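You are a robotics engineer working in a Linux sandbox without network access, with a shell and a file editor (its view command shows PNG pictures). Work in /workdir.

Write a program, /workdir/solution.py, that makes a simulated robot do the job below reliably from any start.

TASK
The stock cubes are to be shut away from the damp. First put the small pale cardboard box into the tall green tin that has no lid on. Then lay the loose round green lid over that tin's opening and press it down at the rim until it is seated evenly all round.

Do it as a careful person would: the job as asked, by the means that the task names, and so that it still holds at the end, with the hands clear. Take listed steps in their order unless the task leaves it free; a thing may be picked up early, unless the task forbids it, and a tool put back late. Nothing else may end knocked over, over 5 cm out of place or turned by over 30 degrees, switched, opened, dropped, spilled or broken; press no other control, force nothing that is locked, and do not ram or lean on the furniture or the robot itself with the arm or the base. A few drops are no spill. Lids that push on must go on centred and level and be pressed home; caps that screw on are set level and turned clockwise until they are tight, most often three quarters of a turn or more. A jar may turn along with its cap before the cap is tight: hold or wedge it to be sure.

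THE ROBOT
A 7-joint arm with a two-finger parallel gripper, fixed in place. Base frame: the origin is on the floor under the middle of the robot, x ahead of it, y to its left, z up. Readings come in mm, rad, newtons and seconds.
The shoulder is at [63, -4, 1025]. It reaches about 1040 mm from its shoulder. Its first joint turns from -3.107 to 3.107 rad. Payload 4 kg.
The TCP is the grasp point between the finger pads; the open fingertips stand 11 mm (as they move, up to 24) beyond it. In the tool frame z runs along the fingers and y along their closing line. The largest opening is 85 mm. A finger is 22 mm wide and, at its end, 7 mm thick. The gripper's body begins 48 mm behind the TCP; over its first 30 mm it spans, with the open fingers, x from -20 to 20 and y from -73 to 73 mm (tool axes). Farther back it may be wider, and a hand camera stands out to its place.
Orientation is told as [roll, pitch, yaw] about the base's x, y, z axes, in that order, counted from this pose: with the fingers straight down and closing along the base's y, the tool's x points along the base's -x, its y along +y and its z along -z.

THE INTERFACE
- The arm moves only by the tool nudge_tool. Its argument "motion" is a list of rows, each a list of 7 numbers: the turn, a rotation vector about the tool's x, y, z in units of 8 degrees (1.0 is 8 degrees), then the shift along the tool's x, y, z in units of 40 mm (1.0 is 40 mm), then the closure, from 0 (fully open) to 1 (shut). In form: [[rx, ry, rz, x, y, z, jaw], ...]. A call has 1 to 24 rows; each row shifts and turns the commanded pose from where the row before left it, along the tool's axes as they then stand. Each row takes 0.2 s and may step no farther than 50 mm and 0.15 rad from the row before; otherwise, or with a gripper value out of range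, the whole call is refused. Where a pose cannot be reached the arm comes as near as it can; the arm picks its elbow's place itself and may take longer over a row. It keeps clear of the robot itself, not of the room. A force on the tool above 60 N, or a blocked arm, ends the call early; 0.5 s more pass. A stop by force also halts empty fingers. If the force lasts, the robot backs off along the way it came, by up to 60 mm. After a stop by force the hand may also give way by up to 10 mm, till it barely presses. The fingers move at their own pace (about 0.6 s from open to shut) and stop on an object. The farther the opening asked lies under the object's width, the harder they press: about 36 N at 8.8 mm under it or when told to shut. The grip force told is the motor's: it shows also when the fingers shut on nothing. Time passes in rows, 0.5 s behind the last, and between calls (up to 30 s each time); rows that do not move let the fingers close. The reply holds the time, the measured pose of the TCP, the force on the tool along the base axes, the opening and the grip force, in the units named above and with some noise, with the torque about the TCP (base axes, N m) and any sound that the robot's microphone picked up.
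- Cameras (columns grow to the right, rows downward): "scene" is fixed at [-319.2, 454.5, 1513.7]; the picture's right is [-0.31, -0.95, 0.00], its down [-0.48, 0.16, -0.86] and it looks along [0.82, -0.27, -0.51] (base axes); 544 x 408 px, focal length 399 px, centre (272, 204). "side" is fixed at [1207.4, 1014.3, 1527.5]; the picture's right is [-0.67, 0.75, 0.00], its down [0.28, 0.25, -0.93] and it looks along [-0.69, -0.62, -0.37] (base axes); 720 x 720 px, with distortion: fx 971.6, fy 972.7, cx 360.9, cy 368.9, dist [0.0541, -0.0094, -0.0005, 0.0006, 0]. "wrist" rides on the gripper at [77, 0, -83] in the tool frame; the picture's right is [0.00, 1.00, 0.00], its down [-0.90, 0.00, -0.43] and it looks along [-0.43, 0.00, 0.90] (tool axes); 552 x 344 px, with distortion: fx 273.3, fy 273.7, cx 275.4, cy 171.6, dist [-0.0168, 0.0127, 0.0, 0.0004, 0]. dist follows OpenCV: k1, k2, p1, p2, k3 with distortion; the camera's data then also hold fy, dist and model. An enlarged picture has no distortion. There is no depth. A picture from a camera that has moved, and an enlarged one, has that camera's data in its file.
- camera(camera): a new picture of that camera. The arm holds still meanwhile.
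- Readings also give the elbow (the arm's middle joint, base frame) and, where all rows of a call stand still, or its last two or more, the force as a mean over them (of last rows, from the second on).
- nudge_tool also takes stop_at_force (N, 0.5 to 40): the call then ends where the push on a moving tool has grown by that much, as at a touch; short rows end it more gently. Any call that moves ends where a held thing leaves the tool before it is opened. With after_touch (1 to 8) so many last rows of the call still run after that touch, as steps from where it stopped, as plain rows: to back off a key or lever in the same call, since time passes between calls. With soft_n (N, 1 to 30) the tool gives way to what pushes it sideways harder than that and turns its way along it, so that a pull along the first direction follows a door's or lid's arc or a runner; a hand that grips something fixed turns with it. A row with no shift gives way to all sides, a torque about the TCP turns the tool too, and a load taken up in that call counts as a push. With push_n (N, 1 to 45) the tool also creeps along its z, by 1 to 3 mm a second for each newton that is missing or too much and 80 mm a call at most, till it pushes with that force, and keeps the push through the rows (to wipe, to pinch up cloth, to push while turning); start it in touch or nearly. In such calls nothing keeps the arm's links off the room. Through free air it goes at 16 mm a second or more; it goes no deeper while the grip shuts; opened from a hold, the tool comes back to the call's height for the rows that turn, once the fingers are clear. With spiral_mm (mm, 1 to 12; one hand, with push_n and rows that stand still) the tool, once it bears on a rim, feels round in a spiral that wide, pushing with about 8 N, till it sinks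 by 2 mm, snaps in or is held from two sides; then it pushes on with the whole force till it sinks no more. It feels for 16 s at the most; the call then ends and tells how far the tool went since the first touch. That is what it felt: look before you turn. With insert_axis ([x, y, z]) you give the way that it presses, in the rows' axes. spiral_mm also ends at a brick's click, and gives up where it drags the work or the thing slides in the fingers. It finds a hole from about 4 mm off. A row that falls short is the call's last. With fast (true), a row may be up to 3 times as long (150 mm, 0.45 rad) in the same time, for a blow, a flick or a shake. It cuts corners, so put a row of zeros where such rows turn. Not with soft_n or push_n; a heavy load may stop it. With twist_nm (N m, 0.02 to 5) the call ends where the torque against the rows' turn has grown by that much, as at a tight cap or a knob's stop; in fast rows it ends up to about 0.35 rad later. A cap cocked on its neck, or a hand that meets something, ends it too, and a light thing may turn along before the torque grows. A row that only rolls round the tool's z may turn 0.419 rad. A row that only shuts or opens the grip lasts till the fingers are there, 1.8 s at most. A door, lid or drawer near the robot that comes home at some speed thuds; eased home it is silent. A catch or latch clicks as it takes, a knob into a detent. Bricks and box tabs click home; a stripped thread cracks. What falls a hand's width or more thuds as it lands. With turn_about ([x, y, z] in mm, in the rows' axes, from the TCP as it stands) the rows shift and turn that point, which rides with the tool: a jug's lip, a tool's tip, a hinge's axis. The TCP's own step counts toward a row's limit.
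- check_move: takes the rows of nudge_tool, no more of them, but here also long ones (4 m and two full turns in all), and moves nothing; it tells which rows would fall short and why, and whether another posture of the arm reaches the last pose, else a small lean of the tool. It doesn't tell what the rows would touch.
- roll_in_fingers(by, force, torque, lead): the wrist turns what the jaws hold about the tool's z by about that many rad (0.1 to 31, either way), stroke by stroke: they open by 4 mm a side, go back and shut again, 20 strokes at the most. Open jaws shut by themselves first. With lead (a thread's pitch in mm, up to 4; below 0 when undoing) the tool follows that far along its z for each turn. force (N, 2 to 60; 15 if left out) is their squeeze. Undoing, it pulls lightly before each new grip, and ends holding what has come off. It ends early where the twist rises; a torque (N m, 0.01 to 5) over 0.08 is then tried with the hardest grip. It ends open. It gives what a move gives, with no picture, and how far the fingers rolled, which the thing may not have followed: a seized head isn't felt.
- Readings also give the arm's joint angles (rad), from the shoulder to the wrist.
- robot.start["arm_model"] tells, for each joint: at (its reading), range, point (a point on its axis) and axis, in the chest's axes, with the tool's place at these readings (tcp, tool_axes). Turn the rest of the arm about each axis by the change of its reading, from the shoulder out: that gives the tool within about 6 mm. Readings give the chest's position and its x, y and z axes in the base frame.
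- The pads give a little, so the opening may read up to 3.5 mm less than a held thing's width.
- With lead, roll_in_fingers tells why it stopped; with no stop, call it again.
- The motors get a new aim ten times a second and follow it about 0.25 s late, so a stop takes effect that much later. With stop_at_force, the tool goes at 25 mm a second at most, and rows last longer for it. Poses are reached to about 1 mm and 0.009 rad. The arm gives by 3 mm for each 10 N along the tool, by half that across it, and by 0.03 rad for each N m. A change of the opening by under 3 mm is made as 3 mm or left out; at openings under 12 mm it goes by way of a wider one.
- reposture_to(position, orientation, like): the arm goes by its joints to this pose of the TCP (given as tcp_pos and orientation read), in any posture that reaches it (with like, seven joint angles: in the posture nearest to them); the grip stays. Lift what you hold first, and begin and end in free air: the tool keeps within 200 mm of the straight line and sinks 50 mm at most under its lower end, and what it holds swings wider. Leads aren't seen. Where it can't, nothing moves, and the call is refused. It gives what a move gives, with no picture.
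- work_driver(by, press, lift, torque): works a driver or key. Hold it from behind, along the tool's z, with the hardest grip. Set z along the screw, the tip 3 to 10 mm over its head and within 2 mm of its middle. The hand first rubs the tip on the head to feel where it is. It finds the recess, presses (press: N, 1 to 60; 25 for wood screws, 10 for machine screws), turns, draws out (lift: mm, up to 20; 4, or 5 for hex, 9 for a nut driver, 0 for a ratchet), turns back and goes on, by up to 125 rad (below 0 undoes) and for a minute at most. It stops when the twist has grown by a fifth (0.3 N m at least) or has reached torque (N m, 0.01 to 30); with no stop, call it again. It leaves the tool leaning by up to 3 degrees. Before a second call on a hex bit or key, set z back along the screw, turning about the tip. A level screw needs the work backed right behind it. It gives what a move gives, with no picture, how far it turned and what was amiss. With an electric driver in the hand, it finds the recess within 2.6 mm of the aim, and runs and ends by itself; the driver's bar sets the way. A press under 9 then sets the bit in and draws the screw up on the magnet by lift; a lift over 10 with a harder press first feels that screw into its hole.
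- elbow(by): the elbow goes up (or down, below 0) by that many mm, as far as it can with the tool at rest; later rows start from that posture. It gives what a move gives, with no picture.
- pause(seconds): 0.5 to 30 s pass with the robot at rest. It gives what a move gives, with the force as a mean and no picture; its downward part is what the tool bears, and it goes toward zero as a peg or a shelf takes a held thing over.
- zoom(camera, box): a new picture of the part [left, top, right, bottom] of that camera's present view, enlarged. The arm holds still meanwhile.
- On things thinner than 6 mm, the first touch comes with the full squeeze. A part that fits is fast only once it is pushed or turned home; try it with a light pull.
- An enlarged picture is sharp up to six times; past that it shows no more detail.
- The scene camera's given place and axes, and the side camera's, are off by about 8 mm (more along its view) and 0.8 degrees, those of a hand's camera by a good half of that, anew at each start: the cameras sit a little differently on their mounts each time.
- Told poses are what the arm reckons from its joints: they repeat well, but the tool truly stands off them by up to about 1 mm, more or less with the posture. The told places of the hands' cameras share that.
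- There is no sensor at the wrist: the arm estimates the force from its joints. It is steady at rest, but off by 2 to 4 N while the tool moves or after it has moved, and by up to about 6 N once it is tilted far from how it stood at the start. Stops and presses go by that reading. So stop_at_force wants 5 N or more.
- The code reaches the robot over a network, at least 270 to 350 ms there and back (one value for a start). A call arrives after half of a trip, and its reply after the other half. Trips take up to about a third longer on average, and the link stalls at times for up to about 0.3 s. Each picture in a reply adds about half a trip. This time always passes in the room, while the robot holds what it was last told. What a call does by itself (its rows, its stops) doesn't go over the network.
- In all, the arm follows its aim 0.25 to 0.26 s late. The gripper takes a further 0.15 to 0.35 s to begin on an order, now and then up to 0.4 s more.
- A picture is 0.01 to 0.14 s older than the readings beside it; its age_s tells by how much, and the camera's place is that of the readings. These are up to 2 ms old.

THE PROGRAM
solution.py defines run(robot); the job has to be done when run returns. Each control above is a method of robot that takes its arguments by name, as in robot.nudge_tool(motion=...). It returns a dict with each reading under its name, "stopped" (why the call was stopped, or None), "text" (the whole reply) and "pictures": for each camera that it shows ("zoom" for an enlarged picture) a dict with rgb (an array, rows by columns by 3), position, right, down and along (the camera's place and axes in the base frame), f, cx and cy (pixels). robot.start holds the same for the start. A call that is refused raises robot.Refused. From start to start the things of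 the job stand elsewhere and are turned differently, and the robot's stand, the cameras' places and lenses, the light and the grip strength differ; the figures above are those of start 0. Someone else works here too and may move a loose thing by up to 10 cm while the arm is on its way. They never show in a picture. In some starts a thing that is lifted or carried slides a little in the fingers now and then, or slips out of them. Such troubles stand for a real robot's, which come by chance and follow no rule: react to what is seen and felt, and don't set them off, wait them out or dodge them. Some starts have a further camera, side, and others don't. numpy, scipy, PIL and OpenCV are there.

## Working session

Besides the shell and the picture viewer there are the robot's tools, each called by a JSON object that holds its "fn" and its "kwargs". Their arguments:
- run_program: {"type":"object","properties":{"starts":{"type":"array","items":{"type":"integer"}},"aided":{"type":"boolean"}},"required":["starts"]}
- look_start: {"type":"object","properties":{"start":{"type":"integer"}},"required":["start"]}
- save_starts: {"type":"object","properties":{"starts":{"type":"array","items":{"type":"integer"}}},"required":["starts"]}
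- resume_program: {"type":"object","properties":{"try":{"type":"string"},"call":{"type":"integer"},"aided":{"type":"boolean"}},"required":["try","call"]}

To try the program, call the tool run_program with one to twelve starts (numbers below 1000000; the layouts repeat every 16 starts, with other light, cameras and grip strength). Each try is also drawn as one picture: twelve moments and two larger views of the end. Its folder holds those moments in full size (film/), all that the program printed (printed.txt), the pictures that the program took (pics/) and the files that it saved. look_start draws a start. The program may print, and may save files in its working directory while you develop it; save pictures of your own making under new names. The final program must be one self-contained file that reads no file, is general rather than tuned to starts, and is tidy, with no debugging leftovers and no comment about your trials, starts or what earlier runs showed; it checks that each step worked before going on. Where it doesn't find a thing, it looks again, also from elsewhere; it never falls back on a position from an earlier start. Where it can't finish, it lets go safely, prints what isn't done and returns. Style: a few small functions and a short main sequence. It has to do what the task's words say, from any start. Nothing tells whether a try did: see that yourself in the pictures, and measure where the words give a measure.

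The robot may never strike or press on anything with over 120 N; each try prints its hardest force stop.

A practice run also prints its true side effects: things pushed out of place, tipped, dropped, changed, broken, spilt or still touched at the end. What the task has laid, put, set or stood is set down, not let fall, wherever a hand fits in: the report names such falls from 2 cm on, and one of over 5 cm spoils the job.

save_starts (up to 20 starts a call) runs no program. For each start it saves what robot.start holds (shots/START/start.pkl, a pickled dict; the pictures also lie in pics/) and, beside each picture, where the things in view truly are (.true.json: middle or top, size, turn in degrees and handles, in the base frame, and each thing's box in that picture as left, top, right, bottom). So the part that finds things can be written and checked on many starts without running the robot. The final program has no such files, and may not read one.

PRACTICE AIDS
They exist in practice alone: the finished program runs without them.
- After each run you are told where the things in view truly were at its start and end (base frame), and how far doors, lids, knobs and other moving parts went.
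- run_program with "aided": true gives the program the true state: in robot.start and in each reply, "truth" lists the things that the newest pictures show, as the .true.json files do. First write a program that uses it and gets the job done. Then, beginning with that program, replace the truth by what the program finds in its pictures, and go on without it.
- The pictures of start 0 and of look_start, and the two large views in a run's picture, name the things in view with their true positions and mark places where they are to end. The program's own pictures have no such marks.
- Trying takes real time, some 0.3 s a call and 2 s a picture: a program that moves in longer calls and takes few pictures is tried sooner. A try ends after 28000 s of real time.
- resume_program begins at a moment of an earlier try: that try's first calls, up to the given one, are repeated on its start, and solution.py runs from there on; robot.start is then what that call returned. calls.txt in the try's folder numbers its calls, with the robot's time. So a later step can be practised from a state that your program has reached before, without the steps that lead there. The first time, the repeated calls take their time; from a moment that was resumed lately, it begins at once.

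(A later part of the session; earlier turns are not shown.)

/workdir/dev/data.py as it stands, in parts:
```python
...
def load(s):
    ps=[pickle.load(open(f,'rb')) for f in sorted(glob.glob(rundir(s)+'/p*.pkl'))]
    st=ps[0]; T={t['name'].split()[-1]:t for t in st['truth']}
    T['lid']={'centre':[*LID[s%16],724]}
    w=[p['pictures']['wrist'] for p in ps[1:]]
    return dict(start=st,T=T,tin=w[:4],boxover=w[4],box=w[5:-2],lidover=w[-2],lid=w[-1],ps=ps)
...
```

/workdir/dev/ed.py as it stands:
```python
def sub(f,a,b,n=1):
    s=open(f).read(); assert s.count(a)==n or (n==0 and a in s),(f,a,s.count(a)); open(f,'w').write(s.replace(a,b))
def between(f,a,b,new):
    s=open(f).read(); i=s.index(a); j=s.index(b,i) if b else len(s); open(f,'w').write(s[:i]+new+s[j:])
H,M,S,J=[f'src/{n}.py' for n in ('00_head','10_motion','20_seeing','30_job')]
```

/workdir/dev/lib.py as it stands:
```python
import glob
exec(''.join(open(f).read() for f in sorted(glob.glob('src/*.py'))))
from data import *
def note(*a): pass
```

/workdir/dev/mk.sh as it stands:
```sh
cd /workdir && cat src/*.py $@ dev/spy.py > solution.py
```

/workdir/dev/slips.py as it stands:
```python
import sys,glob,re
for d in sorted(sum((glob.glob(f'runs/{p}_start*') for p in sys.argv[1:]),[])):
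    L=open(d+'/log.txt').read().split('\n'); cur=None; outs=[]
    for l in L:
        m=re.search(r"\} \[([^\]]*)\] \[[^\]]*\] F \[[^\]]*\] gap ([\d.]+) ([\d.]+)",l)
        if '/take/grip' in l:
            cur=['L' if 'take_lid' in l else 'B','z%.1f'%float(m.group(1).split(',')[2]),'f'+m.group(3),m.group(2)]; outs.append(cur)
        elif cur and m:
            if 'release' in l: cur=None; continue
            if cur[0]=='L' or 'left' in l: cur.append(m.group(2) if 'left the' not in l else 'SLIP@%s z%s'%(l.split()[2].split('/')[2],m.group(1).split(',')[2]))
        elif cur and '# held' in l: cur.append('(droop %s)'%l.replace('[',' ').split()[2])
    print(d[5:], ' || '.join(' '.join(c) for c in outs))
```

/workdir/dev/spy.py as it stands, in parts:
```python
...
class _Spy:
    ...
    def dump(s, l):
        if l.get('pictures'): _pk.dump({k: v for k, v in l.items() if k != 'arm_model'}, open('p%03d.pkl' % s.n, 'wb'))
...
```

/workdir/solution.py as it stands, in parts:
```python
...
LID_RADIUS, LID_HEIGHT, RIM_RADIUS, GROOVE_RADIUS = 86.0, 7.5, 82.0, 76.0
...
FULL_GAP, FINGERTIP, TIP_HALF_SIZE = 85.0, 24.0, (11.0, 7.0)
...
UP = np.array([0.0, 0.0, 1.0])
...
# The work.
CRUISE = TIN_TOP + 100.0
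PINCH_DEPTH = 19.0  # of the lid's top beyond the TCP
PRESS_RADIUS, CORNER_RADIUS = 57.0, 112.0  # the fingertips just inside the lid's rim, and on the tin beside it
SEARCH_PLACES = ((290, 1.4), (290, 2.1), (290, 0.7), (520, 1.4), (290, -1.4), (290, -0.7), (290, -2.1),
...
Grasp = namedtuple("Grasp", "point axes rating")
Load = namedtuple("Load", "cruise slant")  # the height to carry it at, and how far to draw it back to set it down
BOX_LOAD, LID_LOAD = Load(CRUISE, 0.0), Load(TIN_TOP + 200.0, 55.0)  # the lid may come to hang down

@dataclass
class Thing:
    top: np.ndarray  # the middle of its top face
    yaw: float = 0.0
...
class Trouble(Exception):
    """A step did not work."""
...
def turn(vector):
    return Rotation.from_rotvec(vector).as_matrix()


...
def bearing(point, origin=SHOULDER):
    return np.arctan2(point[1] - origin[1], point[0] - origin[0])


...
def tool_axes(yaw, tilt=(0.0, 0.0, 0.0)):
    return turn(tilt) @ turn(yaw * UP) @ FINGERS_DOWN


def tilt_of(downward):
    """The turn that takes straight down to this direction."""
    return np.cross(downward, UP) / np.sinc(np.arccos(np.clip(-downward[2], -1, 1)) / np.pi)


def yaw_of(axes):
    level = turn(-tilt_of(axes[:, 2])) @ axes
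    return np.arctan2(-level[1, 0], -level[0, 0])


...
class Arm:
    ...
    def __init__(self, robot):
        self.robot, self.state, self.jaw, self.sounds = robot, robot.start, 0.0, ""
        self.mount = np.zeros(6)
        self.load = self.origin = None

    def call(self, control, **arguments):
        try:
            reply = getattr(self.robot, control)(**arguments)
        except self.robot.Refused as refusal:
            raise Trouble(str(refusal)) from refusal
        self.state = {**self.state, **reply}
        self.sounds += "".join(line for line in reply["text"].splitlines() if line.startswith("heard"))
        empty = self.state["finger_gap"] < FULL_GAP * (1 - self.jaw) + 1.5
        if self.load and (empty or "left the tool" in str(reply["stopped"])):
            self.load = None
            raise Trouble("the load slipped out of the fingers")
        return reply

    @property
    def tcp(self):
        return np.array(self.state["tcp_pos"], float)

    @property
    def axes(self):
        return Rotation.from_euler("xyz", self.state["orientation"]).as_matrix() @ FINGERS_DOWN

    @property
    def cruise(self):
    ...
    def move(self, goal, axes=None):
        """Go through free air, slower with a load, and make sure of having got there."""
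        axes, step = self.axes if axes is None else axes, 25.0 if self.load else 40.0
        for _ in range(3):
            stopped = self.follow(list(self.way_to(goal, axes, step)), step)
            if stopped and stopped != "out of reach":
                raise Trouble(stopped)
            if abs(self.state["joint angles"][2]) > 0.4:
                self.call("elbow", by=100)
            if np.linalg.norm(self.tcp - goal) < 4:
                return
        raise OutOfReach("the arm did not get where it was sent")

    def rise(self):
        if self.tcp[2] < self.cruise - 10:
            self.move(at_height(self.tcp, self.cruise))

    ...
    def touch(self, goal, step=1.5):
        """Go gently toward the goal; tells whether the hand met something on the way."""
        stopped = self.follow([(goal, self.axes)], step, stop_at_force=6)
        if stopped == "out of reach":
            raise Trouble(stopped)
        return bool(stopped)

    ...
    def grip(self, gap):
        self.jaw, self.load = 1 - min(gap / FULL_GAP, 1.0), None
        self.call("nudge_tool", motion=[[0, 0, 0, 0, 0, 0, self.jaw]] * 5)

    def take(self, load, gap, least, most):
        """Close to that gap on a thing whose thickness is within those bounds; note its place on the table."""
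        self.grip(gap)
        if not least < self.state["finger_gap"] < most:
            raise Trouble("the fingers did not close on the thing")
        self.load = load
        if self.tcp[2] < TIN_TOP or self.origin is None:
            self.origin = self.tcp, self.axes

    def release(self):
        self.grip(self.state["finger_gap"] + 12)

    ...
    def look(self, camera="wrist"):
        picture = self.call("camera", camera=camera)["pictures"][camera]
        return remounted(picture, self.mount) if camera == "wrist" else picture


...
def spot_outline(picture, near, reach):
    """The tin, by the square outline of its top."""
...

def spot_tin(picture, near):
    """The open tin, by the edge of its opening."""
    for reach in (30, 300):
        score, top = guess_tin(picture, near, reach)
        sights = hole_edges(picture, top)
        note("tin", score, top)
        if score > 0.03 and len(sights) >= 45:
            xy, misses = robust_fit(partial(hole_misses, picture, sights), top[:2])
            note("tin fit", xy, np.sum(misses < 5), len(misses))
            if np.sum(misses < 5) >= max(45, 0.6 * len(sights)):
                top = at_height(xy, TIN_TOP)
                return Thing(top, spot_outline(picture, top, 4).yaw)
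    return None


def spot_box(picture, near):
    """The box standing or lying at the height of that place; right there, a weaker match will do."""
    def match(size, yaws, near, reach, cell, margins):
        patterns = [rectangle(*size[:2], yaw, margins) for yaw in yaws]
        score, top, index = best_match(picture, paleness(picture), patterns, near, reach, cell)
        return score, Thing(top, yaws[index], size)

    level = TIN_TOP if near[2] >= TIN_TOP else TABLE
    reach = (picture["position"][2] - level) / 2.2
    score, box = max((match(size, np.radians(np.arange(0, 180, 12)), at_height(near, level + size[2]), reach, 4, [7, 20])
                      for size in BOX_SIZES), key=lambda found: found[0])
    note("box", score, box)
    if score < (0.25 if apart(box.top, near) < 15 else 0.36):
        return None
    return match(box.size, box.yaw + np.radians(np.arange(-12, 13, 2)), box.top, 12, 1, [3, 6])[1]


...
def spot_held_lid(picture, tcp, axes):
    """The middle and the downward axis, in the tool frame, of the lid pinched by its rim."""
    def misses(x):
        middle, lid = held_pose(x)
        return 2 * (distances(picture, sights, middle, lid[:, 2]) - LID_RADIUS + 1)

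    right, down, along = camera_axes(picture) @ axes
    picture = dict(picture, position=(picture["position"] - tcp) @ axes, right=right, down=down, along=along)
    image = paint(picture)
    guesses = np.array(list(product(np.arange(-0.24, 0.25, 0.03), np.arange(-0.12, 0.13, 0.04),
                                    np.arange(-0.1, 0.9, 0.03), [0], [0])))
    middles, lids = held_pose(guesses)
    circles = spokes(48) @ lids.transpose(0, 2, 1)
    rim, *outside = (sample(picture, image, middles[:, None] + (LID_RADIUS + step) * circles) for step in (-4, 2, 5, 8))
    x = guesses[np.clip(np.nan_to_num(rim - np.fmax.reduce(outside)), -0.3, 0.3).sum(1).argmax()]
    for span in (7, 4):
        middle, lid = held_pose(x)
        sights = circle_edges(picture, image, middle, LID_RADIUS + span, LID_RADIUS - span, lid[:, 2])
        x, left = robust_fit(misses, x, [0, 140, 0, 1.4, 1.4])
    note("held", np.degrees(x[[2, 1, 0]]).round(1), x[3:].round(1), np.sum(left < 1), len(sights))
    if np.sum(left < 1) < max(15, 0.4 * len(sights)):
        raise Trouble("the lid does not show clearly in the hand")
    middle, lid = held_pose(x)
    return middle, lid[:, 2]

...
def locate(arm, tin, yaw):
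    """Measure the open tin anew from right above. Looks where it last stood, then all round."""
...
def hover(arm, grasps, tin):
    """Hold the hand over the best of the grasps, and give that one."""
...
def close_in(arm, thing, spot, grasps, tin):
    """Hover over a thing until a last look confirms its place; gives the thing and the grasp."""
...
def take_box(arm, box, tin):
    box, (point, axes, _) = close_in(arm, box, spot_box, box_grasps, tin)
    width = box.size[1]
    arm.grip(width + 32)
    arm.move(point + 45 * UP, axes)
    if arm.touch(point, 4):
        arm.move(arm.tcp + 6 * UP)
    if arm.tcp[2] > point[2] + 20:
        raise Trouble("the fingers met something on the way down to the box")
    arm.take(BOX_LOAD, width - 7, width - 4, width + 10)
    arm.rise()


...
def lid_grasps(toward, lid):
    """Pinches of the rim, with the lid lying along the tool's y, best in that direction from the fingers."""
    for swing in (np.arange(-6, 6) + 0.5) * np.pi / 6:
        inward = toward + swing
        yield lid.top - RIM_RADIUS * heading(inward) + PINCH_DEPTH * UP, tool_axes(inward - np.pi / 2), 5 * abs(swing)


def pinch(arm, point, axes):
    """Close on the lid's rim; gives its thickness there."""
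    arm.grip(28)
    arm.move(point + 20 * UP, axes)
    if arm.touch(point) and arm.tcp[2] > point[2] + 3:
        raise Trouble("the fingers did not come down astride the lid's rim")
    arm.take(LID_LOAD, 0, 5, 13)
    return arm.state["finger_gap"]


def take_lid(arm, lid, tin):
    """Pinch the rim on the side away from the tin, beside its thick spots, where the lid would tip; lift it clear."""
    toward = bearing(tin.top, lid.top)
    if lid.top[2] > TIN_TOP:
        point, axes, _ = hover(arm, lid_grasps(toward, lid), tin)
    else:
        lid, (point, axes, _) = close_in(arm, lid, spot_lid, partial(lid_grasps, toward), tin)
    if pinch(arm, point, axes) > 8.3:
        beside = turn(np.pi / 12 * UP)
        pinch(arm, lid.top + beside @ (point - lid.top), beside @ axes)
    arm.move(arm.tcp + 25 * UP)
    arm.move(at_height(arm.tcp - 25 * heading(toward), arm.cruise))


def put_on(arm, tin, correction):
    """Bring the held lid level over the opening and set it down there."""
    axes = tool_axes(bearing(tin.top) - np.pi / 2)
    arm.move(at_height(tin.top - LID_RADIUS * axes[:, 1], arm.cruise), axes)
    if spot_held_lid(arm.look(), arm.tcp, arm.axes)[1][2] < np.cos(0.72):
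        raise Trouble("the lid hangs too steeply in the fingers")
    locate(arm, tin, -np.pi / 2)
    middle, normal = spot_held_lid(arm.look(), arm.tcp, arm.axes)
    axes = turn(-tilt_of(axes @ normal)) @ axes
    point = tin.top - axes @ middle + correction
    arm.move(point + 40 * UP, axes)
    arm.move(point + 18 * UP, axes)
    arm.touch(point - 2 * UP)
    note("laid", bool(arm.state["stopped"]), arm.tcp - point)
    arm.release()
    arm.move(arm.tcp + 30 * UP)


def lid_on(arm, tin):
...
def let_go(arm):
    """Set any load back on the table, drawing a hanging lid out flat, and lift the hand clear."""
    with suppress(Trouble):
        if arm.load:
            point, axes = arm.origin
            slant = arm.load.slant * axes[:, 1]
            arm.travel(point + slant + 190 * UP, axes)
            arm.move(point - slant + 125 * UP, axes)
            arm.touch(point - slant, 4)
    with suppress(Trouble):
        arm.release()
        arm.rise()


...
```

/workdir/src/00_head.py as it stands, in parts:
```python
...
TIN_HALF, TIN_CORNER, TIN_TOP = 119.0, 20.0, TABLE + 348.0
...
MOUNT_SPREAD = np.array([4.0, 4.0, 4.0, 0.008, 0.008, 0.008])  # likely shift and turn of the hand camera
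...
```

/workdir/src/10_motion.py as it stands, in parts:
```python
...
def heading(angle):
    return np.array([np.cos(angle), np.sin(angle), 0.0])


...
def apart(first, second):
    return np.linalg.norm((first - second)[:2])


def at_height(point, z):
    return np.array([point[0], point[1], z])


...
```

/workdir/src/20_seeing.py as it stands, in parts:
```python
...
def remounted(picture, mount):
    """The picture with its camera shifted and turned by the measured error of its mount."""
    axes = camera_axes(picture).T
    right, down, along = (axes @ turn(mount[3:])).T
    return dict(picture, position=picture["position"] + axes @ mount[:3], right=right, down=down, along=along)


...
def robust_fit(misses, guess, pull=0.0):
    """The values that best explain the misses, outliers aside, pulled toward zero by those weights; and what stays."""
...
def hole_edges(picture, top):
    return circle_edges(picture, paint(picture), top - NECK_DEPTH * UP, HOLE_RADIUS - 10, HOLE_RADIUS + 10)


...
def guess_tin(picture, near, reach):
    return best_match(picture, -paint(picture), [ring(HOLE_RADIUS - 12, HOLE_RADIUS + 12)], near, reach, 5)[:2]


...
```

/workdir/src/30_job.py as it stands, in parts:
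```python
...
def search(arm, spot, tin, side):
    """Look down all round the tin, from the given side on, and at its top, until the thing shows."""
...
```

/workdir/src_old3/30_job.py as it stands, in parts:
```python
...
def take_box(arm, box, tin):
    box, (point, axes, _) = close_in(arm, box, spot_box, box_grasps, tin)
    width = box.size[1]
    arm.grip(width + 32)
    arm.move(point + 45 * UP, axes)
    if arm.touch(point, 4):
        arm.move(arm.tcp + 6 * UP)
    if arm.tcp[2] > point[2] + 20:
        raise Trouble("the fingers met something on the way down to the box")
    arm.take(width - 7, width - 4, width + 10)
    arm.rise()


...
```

```bash
cd /workdir && cat > dev/t_tin5.py <<'EOF'
import sys,re; sys.path.insert(0,'dev')
from lib import *
from multiprocessing import Pool
def items():
    for d in sorted(sum((glob.glob(f'runs/{p}_start*') for p in sys.argv[1:]),[])):
        m=re.search(r'# cal \[([^\]]*)\]',open(d+'/log.txt').read())
        if not m: continue
        x=np.array([float(v) for v in m.group(1).split()])
        for f in sorted(glob.glob(d+'/p*.pkl')):
            l=pickle.load(open(f,'rb')); w=l.get('where','')
            if w.endswith('locate/look'): yield f,x*('survey' not in w),w.split('/')[-3]
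def work(it):
    f,x,w=it; l=pickle.load(open(f,'rb')); p=remounted(l['pictures']['wrist'],x[2:]*MOUNT_SPREAD)
    t=[t for t in l['truth'] if t['name'].endswith('tin')]
    if not t: return []
    t=at_height(t[0]['centre'],TIN_TOP); out=[]; rng=np.random.default_rng(len(f)+int(f[-7:-4]))
    for off,reach in ((3,30),(50,30),(70,30),(100,30),(200,30),(300,30),(50,300),(100,300)):
        near=t+off*heading(rng.uniform(0,7))
        score,top=guess_tin(p,near,reach); s=hole_edges(p,top)
        if len(s)<5: out.append((w,off,reach,score,0,0,0,999,f)); continue
        xy,m=robust_fit(partial(hole_misses,p,s),top[:2])
        out.append((w,off,reach,score,int(np.sum(m<2)),int(np.sum(m<5)),len(s),apart(at_height(xy,0),t),f))
    return out
if __name__=='__main__':
    R=sum(Pool().map(work,list(items())),[]); pickle.dump(R,open('/tmp/tin5.pkl','wb'))
    for w in ('survey','put_in','put_on'):
        G=[r for r in R if r[0]==w and r[7]<12]; B=[r for r in R if r[0]==w and r[7]>=12]
        print(w,len(G),len(B),'missed by guess',[(r[1],r[2],r[8][5:-4]) for r in B if r[1]<10 or r[2]>100][:8])
        G=[r for r in G if r[1]<10 or r[2]>100]
        for name,k in (('score',lambda r:round(r[3],2)),('n2',lambda r:r[4]),('n5',lambda r:r[5]),('f2',lambda r:round(r[4]/max(r[6],1),2)),('f5',lambda r:round(r[5]/max(r[6],1),2))):
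            print('  ',name,'good min',sorted(map(k,G))[:7],'bad max',sorted(map(k,B))[-7:])
EOF
python dev/t_tin5.py 078 079 083 084
```

```text
survey 178 206 missed by guess []
   score good min [0.2, 0.2, 0.2, 0.2, 0.2, 0.2, 0.2] bad max [0.09, 0.1, 0.1, 0.11, 0.11, 0.12, 0.12]
   n2 good min [34, 36, 37, 50, 50, 52, 52] bad max [39, 40, 40, 40, 41, 41, 41]
   n5 good min [57, 60, 61, 79, 82, 82, 83] bad max [69, 69, 70, 70, 71, 72, 75]
   f2 good min [0.37, 0.41, 0.42, 0.42, 0.43, 0.43, 0.43] bad max [0.5, 0.51, 0.51, 0.53, 0.54, 0.54, 0.54]
   f5 good min [0.65, 0.66, 0.76, 0.76, 0.76, 0.76, 0.77] bad max [0.83, 0.83, 0.84, 0.84, 0.84, 0.84, 0.85]
put_in 169 167 missed by guess []
   score good min [0.17, 0.18, 0.18, 0.19, 0.19, 0.19, 0.19] bad max [0.02, 0.02, 0.02, 0.02, 0.02, 0.03, 0.03]
   n2 good min [74, 76, 76, 77, 77, 79, 80] bad max [35, 36, 36, 37, 37, 38, 39]
   n5 good min [78, 78, 79, 85, 85, 86, 89] bad max [62, 62, 62, 63, 64, 67, 71]
   f2 good min [0.84, 0.85, 0.86, 0.86, 0.87, 0.87, 0.88] bad max [0.59, 0.59, 0.6, 0.66, 0.71, 0.71, 1.0]
   f5 good min [0.95, 0.97, 0.97, 0.97, 0.98, 0.98, 0.98] bad max [0.84, 0.84, 0.85, 0.86, 0.88, 0.94, 1.0]
put_on 150 194 missed by guess [(50, 300, '084_start63/p135')]
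   score good min [0.02, 0.03, 0.03, 0.03, 0.03, 0.03, 0.03] bad max [0.01, 0.01, 0.01, 0.02, 0.03, 0.03, 0.03]
   n2 good min [21, 33, 50, 52, 52, 53, 53] bad max [36, 37, 37, 37, 39, 41, 42]
   n5 good min [33, 39, 52, 55, 56, 57, 57] bad max [64, 65, 66, 67, 67, 67, 75]
   f2 good min [0.51, 0.67, 0.68, 0.69, 0.8, 0.93, 0.93] bad max [0.6, 0.61, 0.61, 0.65, 0.81, 0.82, 0.83]
   f5 good min [0.8, 0.88, 0.9, 0.91, 0.95, 0.96, 0.97] bad max [0.89, 0.89, 0.89, 0.91, 0.92, 0.94, 1.0]
```

```bash
cd /workdir && python - <<'EOF'
import sys; sys.path.insert(0,'dev')
from ed import *
sub(H,'CRUISE = TIN_TOP + 100.0\n','''CRUISE = TIN_TOP + 100.0
LID_CRUISE, HANGING_CRUISE = TIN_TOP + 145.0, TIN_TOP + 200.0  # high enough for a lid that droops, or hangs down
''')
between(H,'Load = namedtuple','\n\n@dataclass','''Origin = namedtuple("Origin", "point axes slant")  # where a load was taken, and how to draw it back to set it down
''')
sub(M,'        self.load = self.origin = None\n','        self.loaded, self.origin = False, None\n')
sub(M,'''        if self.load and (empty or "left the tool" in str(reply["stopped"])):
            self.load = None
''','''        if self.loaded and (empty or "left the tool" in str(reply["stopped"])):
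            self.loaded = False
''')
between(M,'    @property\n    def cruise','    @property\n    def tip_height','')
sub(M,'self.cruise','CRUISE',0)
sub(M,'25.0 if self.load else','25.0 if self.loaded else')
sub(M,'self.jaw, self.load = 1 - min(gap / FULL_GAP, 1.0), None','self.jaw, self.loaded = 1 - min(gap / FULL_GAP, 1.0), False')
between(M,'    def take(self','    def release','''    def take(self, gap, least, most, slant=0.0):
        """Close to that gap on a thing whose thickness is within those bounds; note its place on the table."""
        self.grip(gap)
        if not least < self.state["finger_gap"] < most:
            raise Trouble("the fingers did not close on the thing")
        self.loaded = True
        if self.tcp[2] < TIN_TOP or self.origin is None:
            self.origin = Origin(self.tcp, self.axes, slant * self.axes[:, 1])

''')
sub(J,'arm.take(BOX_LOAD, width - 7,','arm.take(width - 7,')
sub(J,'arm.take(LID_LOAD, 0, 5, 13)','arm.take(0, 5, 13, slant=55)')
between(J,'def take_lid(','    axes = turn(-tilt_of(axes @ normal))','''def take_lid(arm, lid, tin):
    """Pinch the rim on the side away from the tin, and not at a thick spot, where the lid would tip."""
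    toward = bearing(tin.top, lid.top)
    if lid.top[2] > TIN_TOP:
        point, axes, _ = hover(arm, lid_grasps(toward, lid), tin)
    else:
        lid, (point, axes, _) = close_in(arm, lid, spot_lid, partial(lid_grasps, toward), tin)
    if pinch(arm, point, axes) > 8.3:
        beside = turn(np.pi / 12 * UP)
        pinch(arm, lid.top + beside @ (point - lid.top), beside @ axes)
    arm.move(arm.tcp + 75 * UP)


def bring_over(arm, tin):
    """Carry the lid low to the tin's side, up there, and across until it is over the opening."""
    axes = tool_axes(yaw_of(arm.axes))
    over = tin.top - LID_RADIUS * axes[:, 1]
    if arm.tcp[2] < TIN_TOP:
        beside = over + 280 * heading(bearing(arm.tcp, over))
        arm.move(at_height(beside, arm.tcp[2]), axes)
        arm.move(at_height(beside, LID_CRUISE), axes)
    if arm.state["finger_gap"] < 5:
        raise Trouble("the lid has tipped over in the fingers")
    arm.move(at_height(over, arm.tcp[2]), axes)


def put_on(arm, tin, correction):
    """Measure the opening and the held lid, and set the lid down level on the opening."""
    locate(arm, tin, -np.pi / 2)
    middle, normal = spot_held_lid(arm.look(), arm.tcp, arm.axes)
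    axes = tool_axes(bearing(tin.top) - np.pi / 2)
''')
sub(J,'        put_on(arm, tin, correction)\n','        bring_over(arm, tin)\n        put_on(arm, tin, correction)\n')
between(J,'        if arm.load:','    with suppress(Trouble):\n        arm.release()','''        if arm.loaded:
            point, axes, slant = arm.origin
            arm.move(at_height(arm.tcp, HANGING_CRUISE))
            arm.move(at_height(point + slant, HANGING_CRUISE), axes)
            arm.move(point + slant + 190 * UP, axes)
            arm.move(point - slant + 125 * UP, axes)
            arm.touch(point - slant, 4)
''')
between(S,'def spot_tin(','def spot_box','''def spot_tin(picture, near):
    """The open tin, by the edge of its opening; where that shows only faintly, it has to fit closely."""
    for reach in (30, 300):
        score, top = guess_tin(picture, near, reach)
        note("tin", score, top)
        xy, misses = robust_fit(partial(hole_misses, picture, hole_edges(picture, top)), top[:2])
        note("tin fit", xy, np.sum(misses < (5 if score > 0.13 else 2)), len(misses))
        if np.sum(misses < (5 if score > 0.13 else 2)) >= max(45, 0.6 * len(misses)):
            top = at_height(xy, TIN_TOP)
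            return Thing(top, spot_outline(picture, top, 4).yaw)
    return None


''')
sub(S,'    if np.sum(left < 1) < max(15, 0.4 * len(sights)):','    if np.sum(left < 1) < 10:')
sub(S,'np.arange(-0.1, 0.9, 0.03)','np.arange(-0.1, 0.75, 0.03)')
sub('dev/slips.py',"if 'release' in l:","if 'release' in l or 'pinch/grip' in l:")
EOF
sh dev/mk.sh; python - <<'EOF'
import os,sys; os.chdir('/workdir'); sys.path.insert(0,'dev')
from lib import *
print(robust_fit(lambda x: np.zeros(0), np.array([1.,2.])))
l=pickle.load(open('runs/084_start63/p130.pkl','rb')); p=l['pictures']['wrist']
print(spot_tin(p,np.array([461,345,1068.])), spot_tin(p,np.array([1461,-1345,1068.])))
EOF
grep -n "arm.load\b\|self.load\b\|cruise" solution.py
```

```text
(array([1., 2.]), array([], dtype=float64))
None None
```

{"fn": "run_program", "kwargs": {"starts": [58,63,70,40,68,69,72,35,54,48], "aided": true}}

```text
start 58: the program ran to its end; ended at 320 s after 155 calls; force stops 0; side effects: none; picture: runs/085_start58/film.png
truly, at the start (base frame, mm): stock cube box middle [710.0, 215.0, 758.0], turned -75.0 degrees; stained cracker tin middle [432.0, 276.0, 894.0], turned 46.0 degrees
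truly, at the end (base frame, mm): stock cube box middle [473.0, 273.0, 760.0], turned -22.0 degrees; stained cracker tin middle [463.0, 275.0, 894.0], turned 53.0 degrees; stained tin lid middle [463.0, 275.0, 1066.0], turned -101.0 degrees
truly, parts that move: dial turns from 0 (shut) to 355 (open) degrees: 0 at the start, 0 to 0 on the way, 0 at the end
The box is in the tin, and the lid is seated all round.

start 63: the program ran to its end; ended at 288 s after 132 calls; force stops 0; side effects: none; picture: runs/085_start63/film.png
truly, at the start (base frame, mm): stock cube box middle [637.0, 173.0, 756.0], turned 145.0 degrees; stained cracker tin middle [465.0, 342.0, 894.0], turned -31.0 degrees
truly, at the end (base frame, mm): stock cube box middle [481.0, 334.0, 760.0], turned 155.0 degrees; stained cracker tin middle [465.0, 342.0, 894.0], turned -31.0 degrees; stained tin lid middle [466.0, 343.0, 1066.0], turned -125.0 degrees
truly, parts that move: dial turns from 0 (shut) to 355 (open) degrees: 0 at the start, 0 to 0 on the way, 0 at the end
The box is in the tin, and the lid is seated all round.

start 70: the program ran to its end; ended at 311 s after 146 calls; force stops 0; side effects: none; picture: runs/085_start70/film.png
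truly, at the start (base frame, mm): stock cube box middle [570.0, 115.0, 756.0], turned 32.0 degrees; stained cracker tin middle [426.0, 328.0, 894.0], turned 153.0 degrees
truly, at the end (base frame, mm): stock cube box middle [422.0, 330.0, 760.0], turned -24.0 degrees; stained cracker tin middle [426.0, 329.0, 894.0], turned 153.0 degrees; stained tin lid middle [426.0, 329.0, 1066.0], turned -123.0 degrees
truly, parts that move: dial turns from 0 (shut) to 355 (open) degrees: 0 at the start, 0 to 0 on the way, 0 at the end
The box is in the tin, and the lid is seated all round.

start 40: the program ran to its end; ended at 471 s after 208 calls; force stops 0; side effects: none; picture: runs/085_start40/film.png
truly, at the start (base frame, mm): stock cube box middle [687.0, 169.0, 756.0], turned -117.0 degrees; stained cracker tin middle [507.0, 330.0, 894.0], turned -22.0 degrees
truly, at the end (base frame, mm): stock cube box middle [544.0, 311.0, 760.0], turned -30.0 degrees; stained cracker tin middle [507.0, 330.0, 894.0], turned -22.0 degrees; stained tin lid middle [507.0, 331.0, 1066.0], turned -128.0 degrees
truly, parts that move: dial turns from 0 (shut) to 355 (open) degrees: 0 at the start, 0 to 0 on the way, 0 at the end
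The box is in the tin, and the lid is seated all round.

start 68: the program ran to its end; ended at 436 s after 200 calls; force stops 0; side effects: none; picture: runs/085_start68/film.png
truly, at the start (base frame, mm): stock cube box middle [712.0, 149.0, 756.0], turned -12.0 degrees; stained cracker tin middle [480.0, 231.0, 894.0], turned -133.0 degrees
truly, at the end (base frame, mm): stock cube box middle [486.0, 230.0, 760.0], turned -45.0 degrees; stained cracker tin middle [480.0, 231.0, 894.0], turned -132.0 degrees; stained tin lid middle [481.0, 231.0, 1066.0], turned -139.0 degrees
truly, parts that move: dial turns from 0 (shut) to 355 (open) degrees: 0 at the start, 0 to 0 on the way, 0 at the end
The box is in the tin, and the lid is seated all round.

start 69: the program ran to its end; ended at 315 s after 147 calls; force stops 0; side effects: none; picture: runs/085_start69/film.png
truly, at the start (base frame, mm): stock cube box middle [583.0, 63.0, 756.0], turned -57.0 degrees; stained cracker tin middle [467.0, 281.0, 894.0], turned -56.0 degrees
truly, at the end (base frame, mm): stock cube box middle [472.0, 277.0, 760.0], turned -30.0 degrees; stained cracker tin middle [468.0, 281.0, 894.0], turned -56.0 degrees; stained tin lid middle [468.0, 281.0, 1066.0], turned -130.0 degrees
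truly, parts that move: dial turns from 0 (shut) to 355 (open) degrees: 0 at the start, 0 to 0 on the way, 0 at the end
The box is in the tin, and the lid is seated all round.

start 72: the program ran to its end; ended at 409 s after 185 calls; force stops 0; side effects: none; picture: runs/085_start72/film.png
truly, at the start (base frame, mm): stock cube box middle [687.0, 169.0, 756.0], turned -117.0 degrees; stained cracker tin middle [507.0, 330.0, 894.0], turned -22.0 degrees
truly, at the end (base frame, mm): stock cube box middle [496.0, 336.0, 760.0], turned 151.0 degrees; stained cracker tin middle [507.0, 330.0, 894.0], turned -22.0 degrees; stained tin lid middle [507.0, 330.0, 1066.0], turned -128.0 degrees
truly, parts that move: dial turns from 0 (shut) to 355 (open) degrees: 0 at the start, 0 to 0 on the way, 0 at the end
The box is in the tin, and the lid is seated all round.

start 35: the program ran to its end; ended at 301 s after 144 calls; force stops 0; side effects: none; picture: runs/085_start35/film.png
truly, at the start (base frame, mm): stock cube box middle [598.0, 64.0, 756.0], turned 178.0 degrees; stained cracker tin middle [453.0, 247.0, 894.0], turned 165.0 degrees
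truly, at the end (base frame, mm): stock cube box middle [489.0, 226.0, 760.0], turned 147.0 degrees; stained cracker tin middle [454.0, 247.0, 894.0], turned 165.0 degrees; stained tin lid middle [454.0, 247.0, 1066.0], turned -133.0 degrees
truly, parts that move: dial turns from 0 (shut) to 355 (open) degrees: 0 at the start, 0 to 0 on the way, 0 at the end
The box is in the tin, and the lid is seated all round.

start 54: the program ran to its end; ended at 331 s after 156 calls; force stops 0; side effects: none; picture: runs/085_start54/film.png
truly, at the start (base frame, mm): stock cube box middle [570.0, 115.0, 756.0], turned 32.0 degrees; stained cracker tin middle [426.0, 328.0, 894.0], turned 153.0 degrees
truly, at the end (base frame, mm): stock cube box middle [421.0, 332.0, 760.0], turned -23.0 degrees; stained cracker tin middle [425.0, 331.0, 894.0], turned 154.0 degrees; stained tin lid middle [425.0, 331.0, 1066.0], turned -123.0 degrees
truly, parts that move: dial turns from 0 (shut) to 355 (open) degrees: 0 at the start, 0 to 0 on the way, 0 at the end
The box is in the tin, and the lid is seated all round.

start 48: the program ran to its end; ended at 283 s after 139 calls; force stops 0; side effects: none; picture: runs/085_start48/film.png
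truly, at the start (base frame, mm): stock cube box middle [550.0, 127.0, 756.0], turned -119.0 degrees; stained cracker tin middle [482.0, 329.0, 895.0], turned -65.0 degrees
truly, at the end (base frame, mm): stock cube box middle [455.0, 286.0, 737.0], turned -28.0 degrees; stained cracker tin middle [482.0, 329.0, 895.0], turned -65.0 degrees; stained tin lid middle [479.0, 329.0, 1068.0], turned -127.0 degrees
truly, parts that move: dial turns from 0 (shut) to 355 (open) degrees: 0 at the start, 0 to 0 on the way, 0 at the end
The box is in the tin, and the lid is seated all round.
```

```bash
cd /workdir && python dev/slips.py 085 | sed 's/^085_start//'; grep -h TROUBLE runs/085*/log.txt | sort | uniq -c
```

```text
35 B z776.3 f20.0 23.9 SLIP@take_box z 879.9 || B z777.4 f20.2 23.7 || L z747.2 f33.5 7.1 7.1 7.1 6.9 6.9 7.1 (droop 10.) 7.1 7.1 7.1
40 B z775.7 f18.7 23.8 SLIP@take_box z 879.8 || B z776.8 f19.4 23.8 SLIP@take_box z 948.3 || B z777.8 f19.5 23.8 SLIP@take_box z 880.6 || B z777.0 f19.0 23.8 SLIP@take_box z 868.1 || B z777.7 f19.1 23.8 SLIP@take_box z 874.0 || B z777.7 f19.5 23.8 SLIP@take_box z 919.0 || B z777.1 f19.5 23.8 || L z746.8 f19.5 7.0 6.6 6.6 7.0 7.0 7.0 (droop 13.4) 7.0 7.0 7.0
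48 B z776.7 f29.8 23.7 || L z746.9 f30.6 7.2 6.7 6.7 7.2 7.2 7.2 (droop 13.1) 7.2 7.2 7.2 7.2 7.2
54 B z777.4 f18.1 23.8 || L z745.9 f30.8 7.2 6.8 6.8 7.2 7.2 7.2 (droop 21.8) 6.8 7.2 7.2 || L z1093.7 f30.6 10.1 || L z1092.8 f31.3 7.2 6.8 6.8 6.8 (droop 10.) 7.2 7.2 6.8
58 B z777.0 f14.3 23.6 || L z747.2 f24.8 7.2 7.2 7.2 7.2 7.2 6.1 6.1 (droop 37.) 6.1 6.5 6.8 || L z1096.1 f24.7 8.0 7.2 7.2 7.2 (droop 17.4) 7.2 7.2 7.2
63 B z777.6 f12.0 23.9 || L z747.6 f19.8 7.1 7.1 7.1 7.1 7.1 7.1 (droop 18.1) 7.1 7.1 7.1
68 B z777.6 f25.2 23.5 || L z745.6 f33.1 7.1 SLIP@take_lid z 820.5 || L z745.7 f32.6 7.1 6.8 6.8 SLIP@bring_over z 1072.2 || L z747.0 f33.2 7.1 7.1 7.1 SLIP@bring_over z 908.1 || L z746.5 f32.7 7.1 6.8 0.0 || L z745.8 f33.0 7.1 6.8 6.8 7.1 7.1 7.1 (droop 14.9) 7.1 7.1 7.1
69 B z778.2 f31.2 23.6 SLIP@take_box z 1112.7 || B z777.4 f31.8 23.6 || L z745.5 f32.6 7.2 7.2 7.2 7.2 7.2 7.2 (droop 15.3) 7.2 7.2 7.2
70 B z776.1 f29.8 23.7 || L z747.2 f31.0 7.2 SLIP@take_lid z 821.6 || L z745.6 f31.0 7.2 7.2 7.2 7.2 7.2 7.2 (droop 12.8) 7.2 7.2 7.2
72 B z776.2 f36.0 23.8 SLIP@take_box z 892.3 || B z778.0 f35.1 23.8 SLIP@take_box z 892.3 || B z776.0 f35.5 23.8 SLIP@take_box z 983.3 || B z777.8 f35.5 23.8 || L z747.1 f36.9 7.3 SLIP@take_lid z 821.0 || L z746.9 f36.8 7.3 6.9 6.9 7.3 7.3 7.3 (droop 11.8) 7.3 7.3 7.3
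     17    # TROUBLE the load slipped out of the fingers
```

```bash
cd /workdir && awk '/take_lid\/pinch\/take/{n++} n>=1' runs/085_start58/log.txt | grep -v "feel_top" | sed -e 's/persist\/shut_tin\///' -e 's/J \[[^]]*\]//' -e "s/('box'[^)]*), //" | cut -c1-190 | sed -n 4,32p; python dev/t_held4.py 085; grep -h -A2 "put_on/locate/look" runs/085*/log.txt | grep "# tin" | awk '{printf "%s ", ($3=="fit")? $(NF-1)"/"$NF";" : $3}'
```

```text
55 112.8 bring_over/move nudge {'motion': 16} [197.4, 554.1, 1213.3] [-0.125, 0.121, -2.644] F [-0.4, 1.3, -1.9] gap 7.2 25.4   
56 116.6 bring_over/move nudge {'motion': 14} [392.7, 351.6, 1213.4] [-0.011, 0.037, -2.636] F [0.8, -0.8, -1.7] gap 7.2 24.7   
57 120.6 put_on/locate/aim/travel/move nudge {'motion': 16} [439.7, 265.4, 1209.5] [-0.004, 0.004, -0.937] F [-1.9, 0.6, 1.7] gap 6.1 23.5   
58 122.4 put_on/locate/aim/travel/move elbow {'by': 100} [439.7, 265.2, 1209.5] [-0.004, 0.004, -0.936] F [-2.9, 0.6, 2.5] gap 6.1 23.3   ['out of reach, approached as far as the arm can: ro
59 put_on/locate/look camera {'camera': 'wrist'}  [('tin', [454.0, 282.0, 894.0], 54.0, 0), ('lid', [473.0, 286.0, 1120.0], -117.0, 59)]
   # tin 0.17 [ 453.49  281.31 1068.  ]
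   # tin fit [455.3  281.68] 91 100
   # outline 0.22 [-4. -2.  0.]
60 put_on/look camera {'camera': 'wrist'}  [('tin', [454.0, 282.0, 894.0], 54.0, 0), ('lid', [473.0, 286.0, 1120.0], -117.0, 59)]
   # held [37.  -1.2 -1.3] [-0.4 -0.1] 13 55
61 125.7 put_on/move nudge {'motion': 6} [383.4, 224.3, 1124.0] [0.642, 0.017, -0.948] F [1.2, 1.3, -0.9] gap 6.1 23.5   
62 126.7 put_on/move nudge {'motion': 1} [381.2, 225.7, 1105.9] [0.655, 0.022, -0.951] F [1.2, -0.3, -1.0] gap 6.5 24.0   
63 129.9 put_on/touch nudge {'motion': 15, 'stop_at_force': 6} [381.1, 225.7, 1092.2] [0.654, 0.019, -0.944] F [1.3, 1.2, -0.4] gap 6.8 24.2  stopped in row 12: the force on the tool changed
   # laid True [-0.2   0.5   5.88]
64 132.1 put_on/release/grip nudge {'motion': 5} [380.9, 225.4, 1093.2] [0.654, 0.019, -0.944] F [1.2, -0.2, 2.6] gap 19.4 0.1   
65 133.2 put_on/move nudge {'motion': 1} [381.1, 224.8, 1122.3] [0.654, 0.021, -0.946] F [0.8, 1.8, -1.7] gap 18.6 0.1   
66 135.8 lid_on/look_down/grip nudge {'motion': 5} [381.2, 224.9, 1122.1] [0.653, 0.019, -0.944] F [0.5, 1.7, -2.0] gap 85.1 0.1   
67 137.1 lid_on/look_down/aim/travel/rise/move nudge {'motion': 2} [381.1, 224.8, 1168.4] [0.655, 0.019, -0.944] F [1.5, 1.1, -1.9] gap 85.1 0.0   
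68 139.4 lid_on/look_down/aim/travel/move nudge {'motion': 6} [448.0, 267.3, 1236.1] [0.087, 0.002, -0.95] F [0.4, -0.4, -0.7] gap 85.1 0.0   
69 lid_on/look_down/look camera {'camera': 'wrist'}  [('tin', [466.0, 280.0, 894.0], 56.0, 0), ('lid', [457.0, 276.0, 1068.0], -129.0, 7)]
   # outline 0.35 [12. -4.  0.]
   # laid lid 0.15 0 [-10.5  -3.    0. ]
   # grasp 57.5 31.57 [ 374.81  273.32 1092.5 ] [ 0. -0.  0.]
70 142.0 take_lid/hover/travel/move nudge {'motion': 6} [374.6, 272.7, 1183.3] [-0.003, 0.002, -1.558] F [0.4, 0.2, -0.6] gap 85.1 0.1   
71 144.6 take_lid/pinch/grip nudge {'motion': 5} [374.8, 272.8, 1183.2] [-0.005, 0.002, -1.555] F [0.0, 0.3, -1.4] gap 27.7 0.1   
72 145.8 take_lid/pinch/move nudge {'motion': 2} [374.5, 273.3, 1112.1] [0.004, -0.002, -1.555] F [-0.8, 1.5, 0.7] gap 27.7 0.1   
73 149.4 take_lid/pinch/touch nudge {'motion': 14, 'stop_at_force': 6} [374.7, 273.5, 1094.7] [0.009, 0.0, -1.555] F [-0.5, -0.2, 3.7] gap 27.7 0.1   
74 151.7 take_lid/pinch/take/grip nudge {'motion': 5} [375.6, 273.8, 1096.1] [0.016, 0.0, -1.541] F [1.6, 0.1, 5.3] gap 8.0 24.7   
75 153.3 take_lid/move nudge {'motion': 4} [375.5, 273.3, 1167.3] [0.0, 0.0, -1.55] F [0.0, -0.1, -0.1] gap 7.2 24.6   
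12
085_start58/p060 1209 6.1 droop 37.0 in 13 55 tilt 37 59 err [5.3, 21.7, -15.9]
0.07 77/77; 0.09 80/80; 0.08 76/76; 0.09 80/80; 0.1 77/77; 0.17 91/100; 0.15 80/82; 0.02 70/70; 0.08 78/79; 0.07 71/71; 0.12 76/76; 0.06 68/68; 
```

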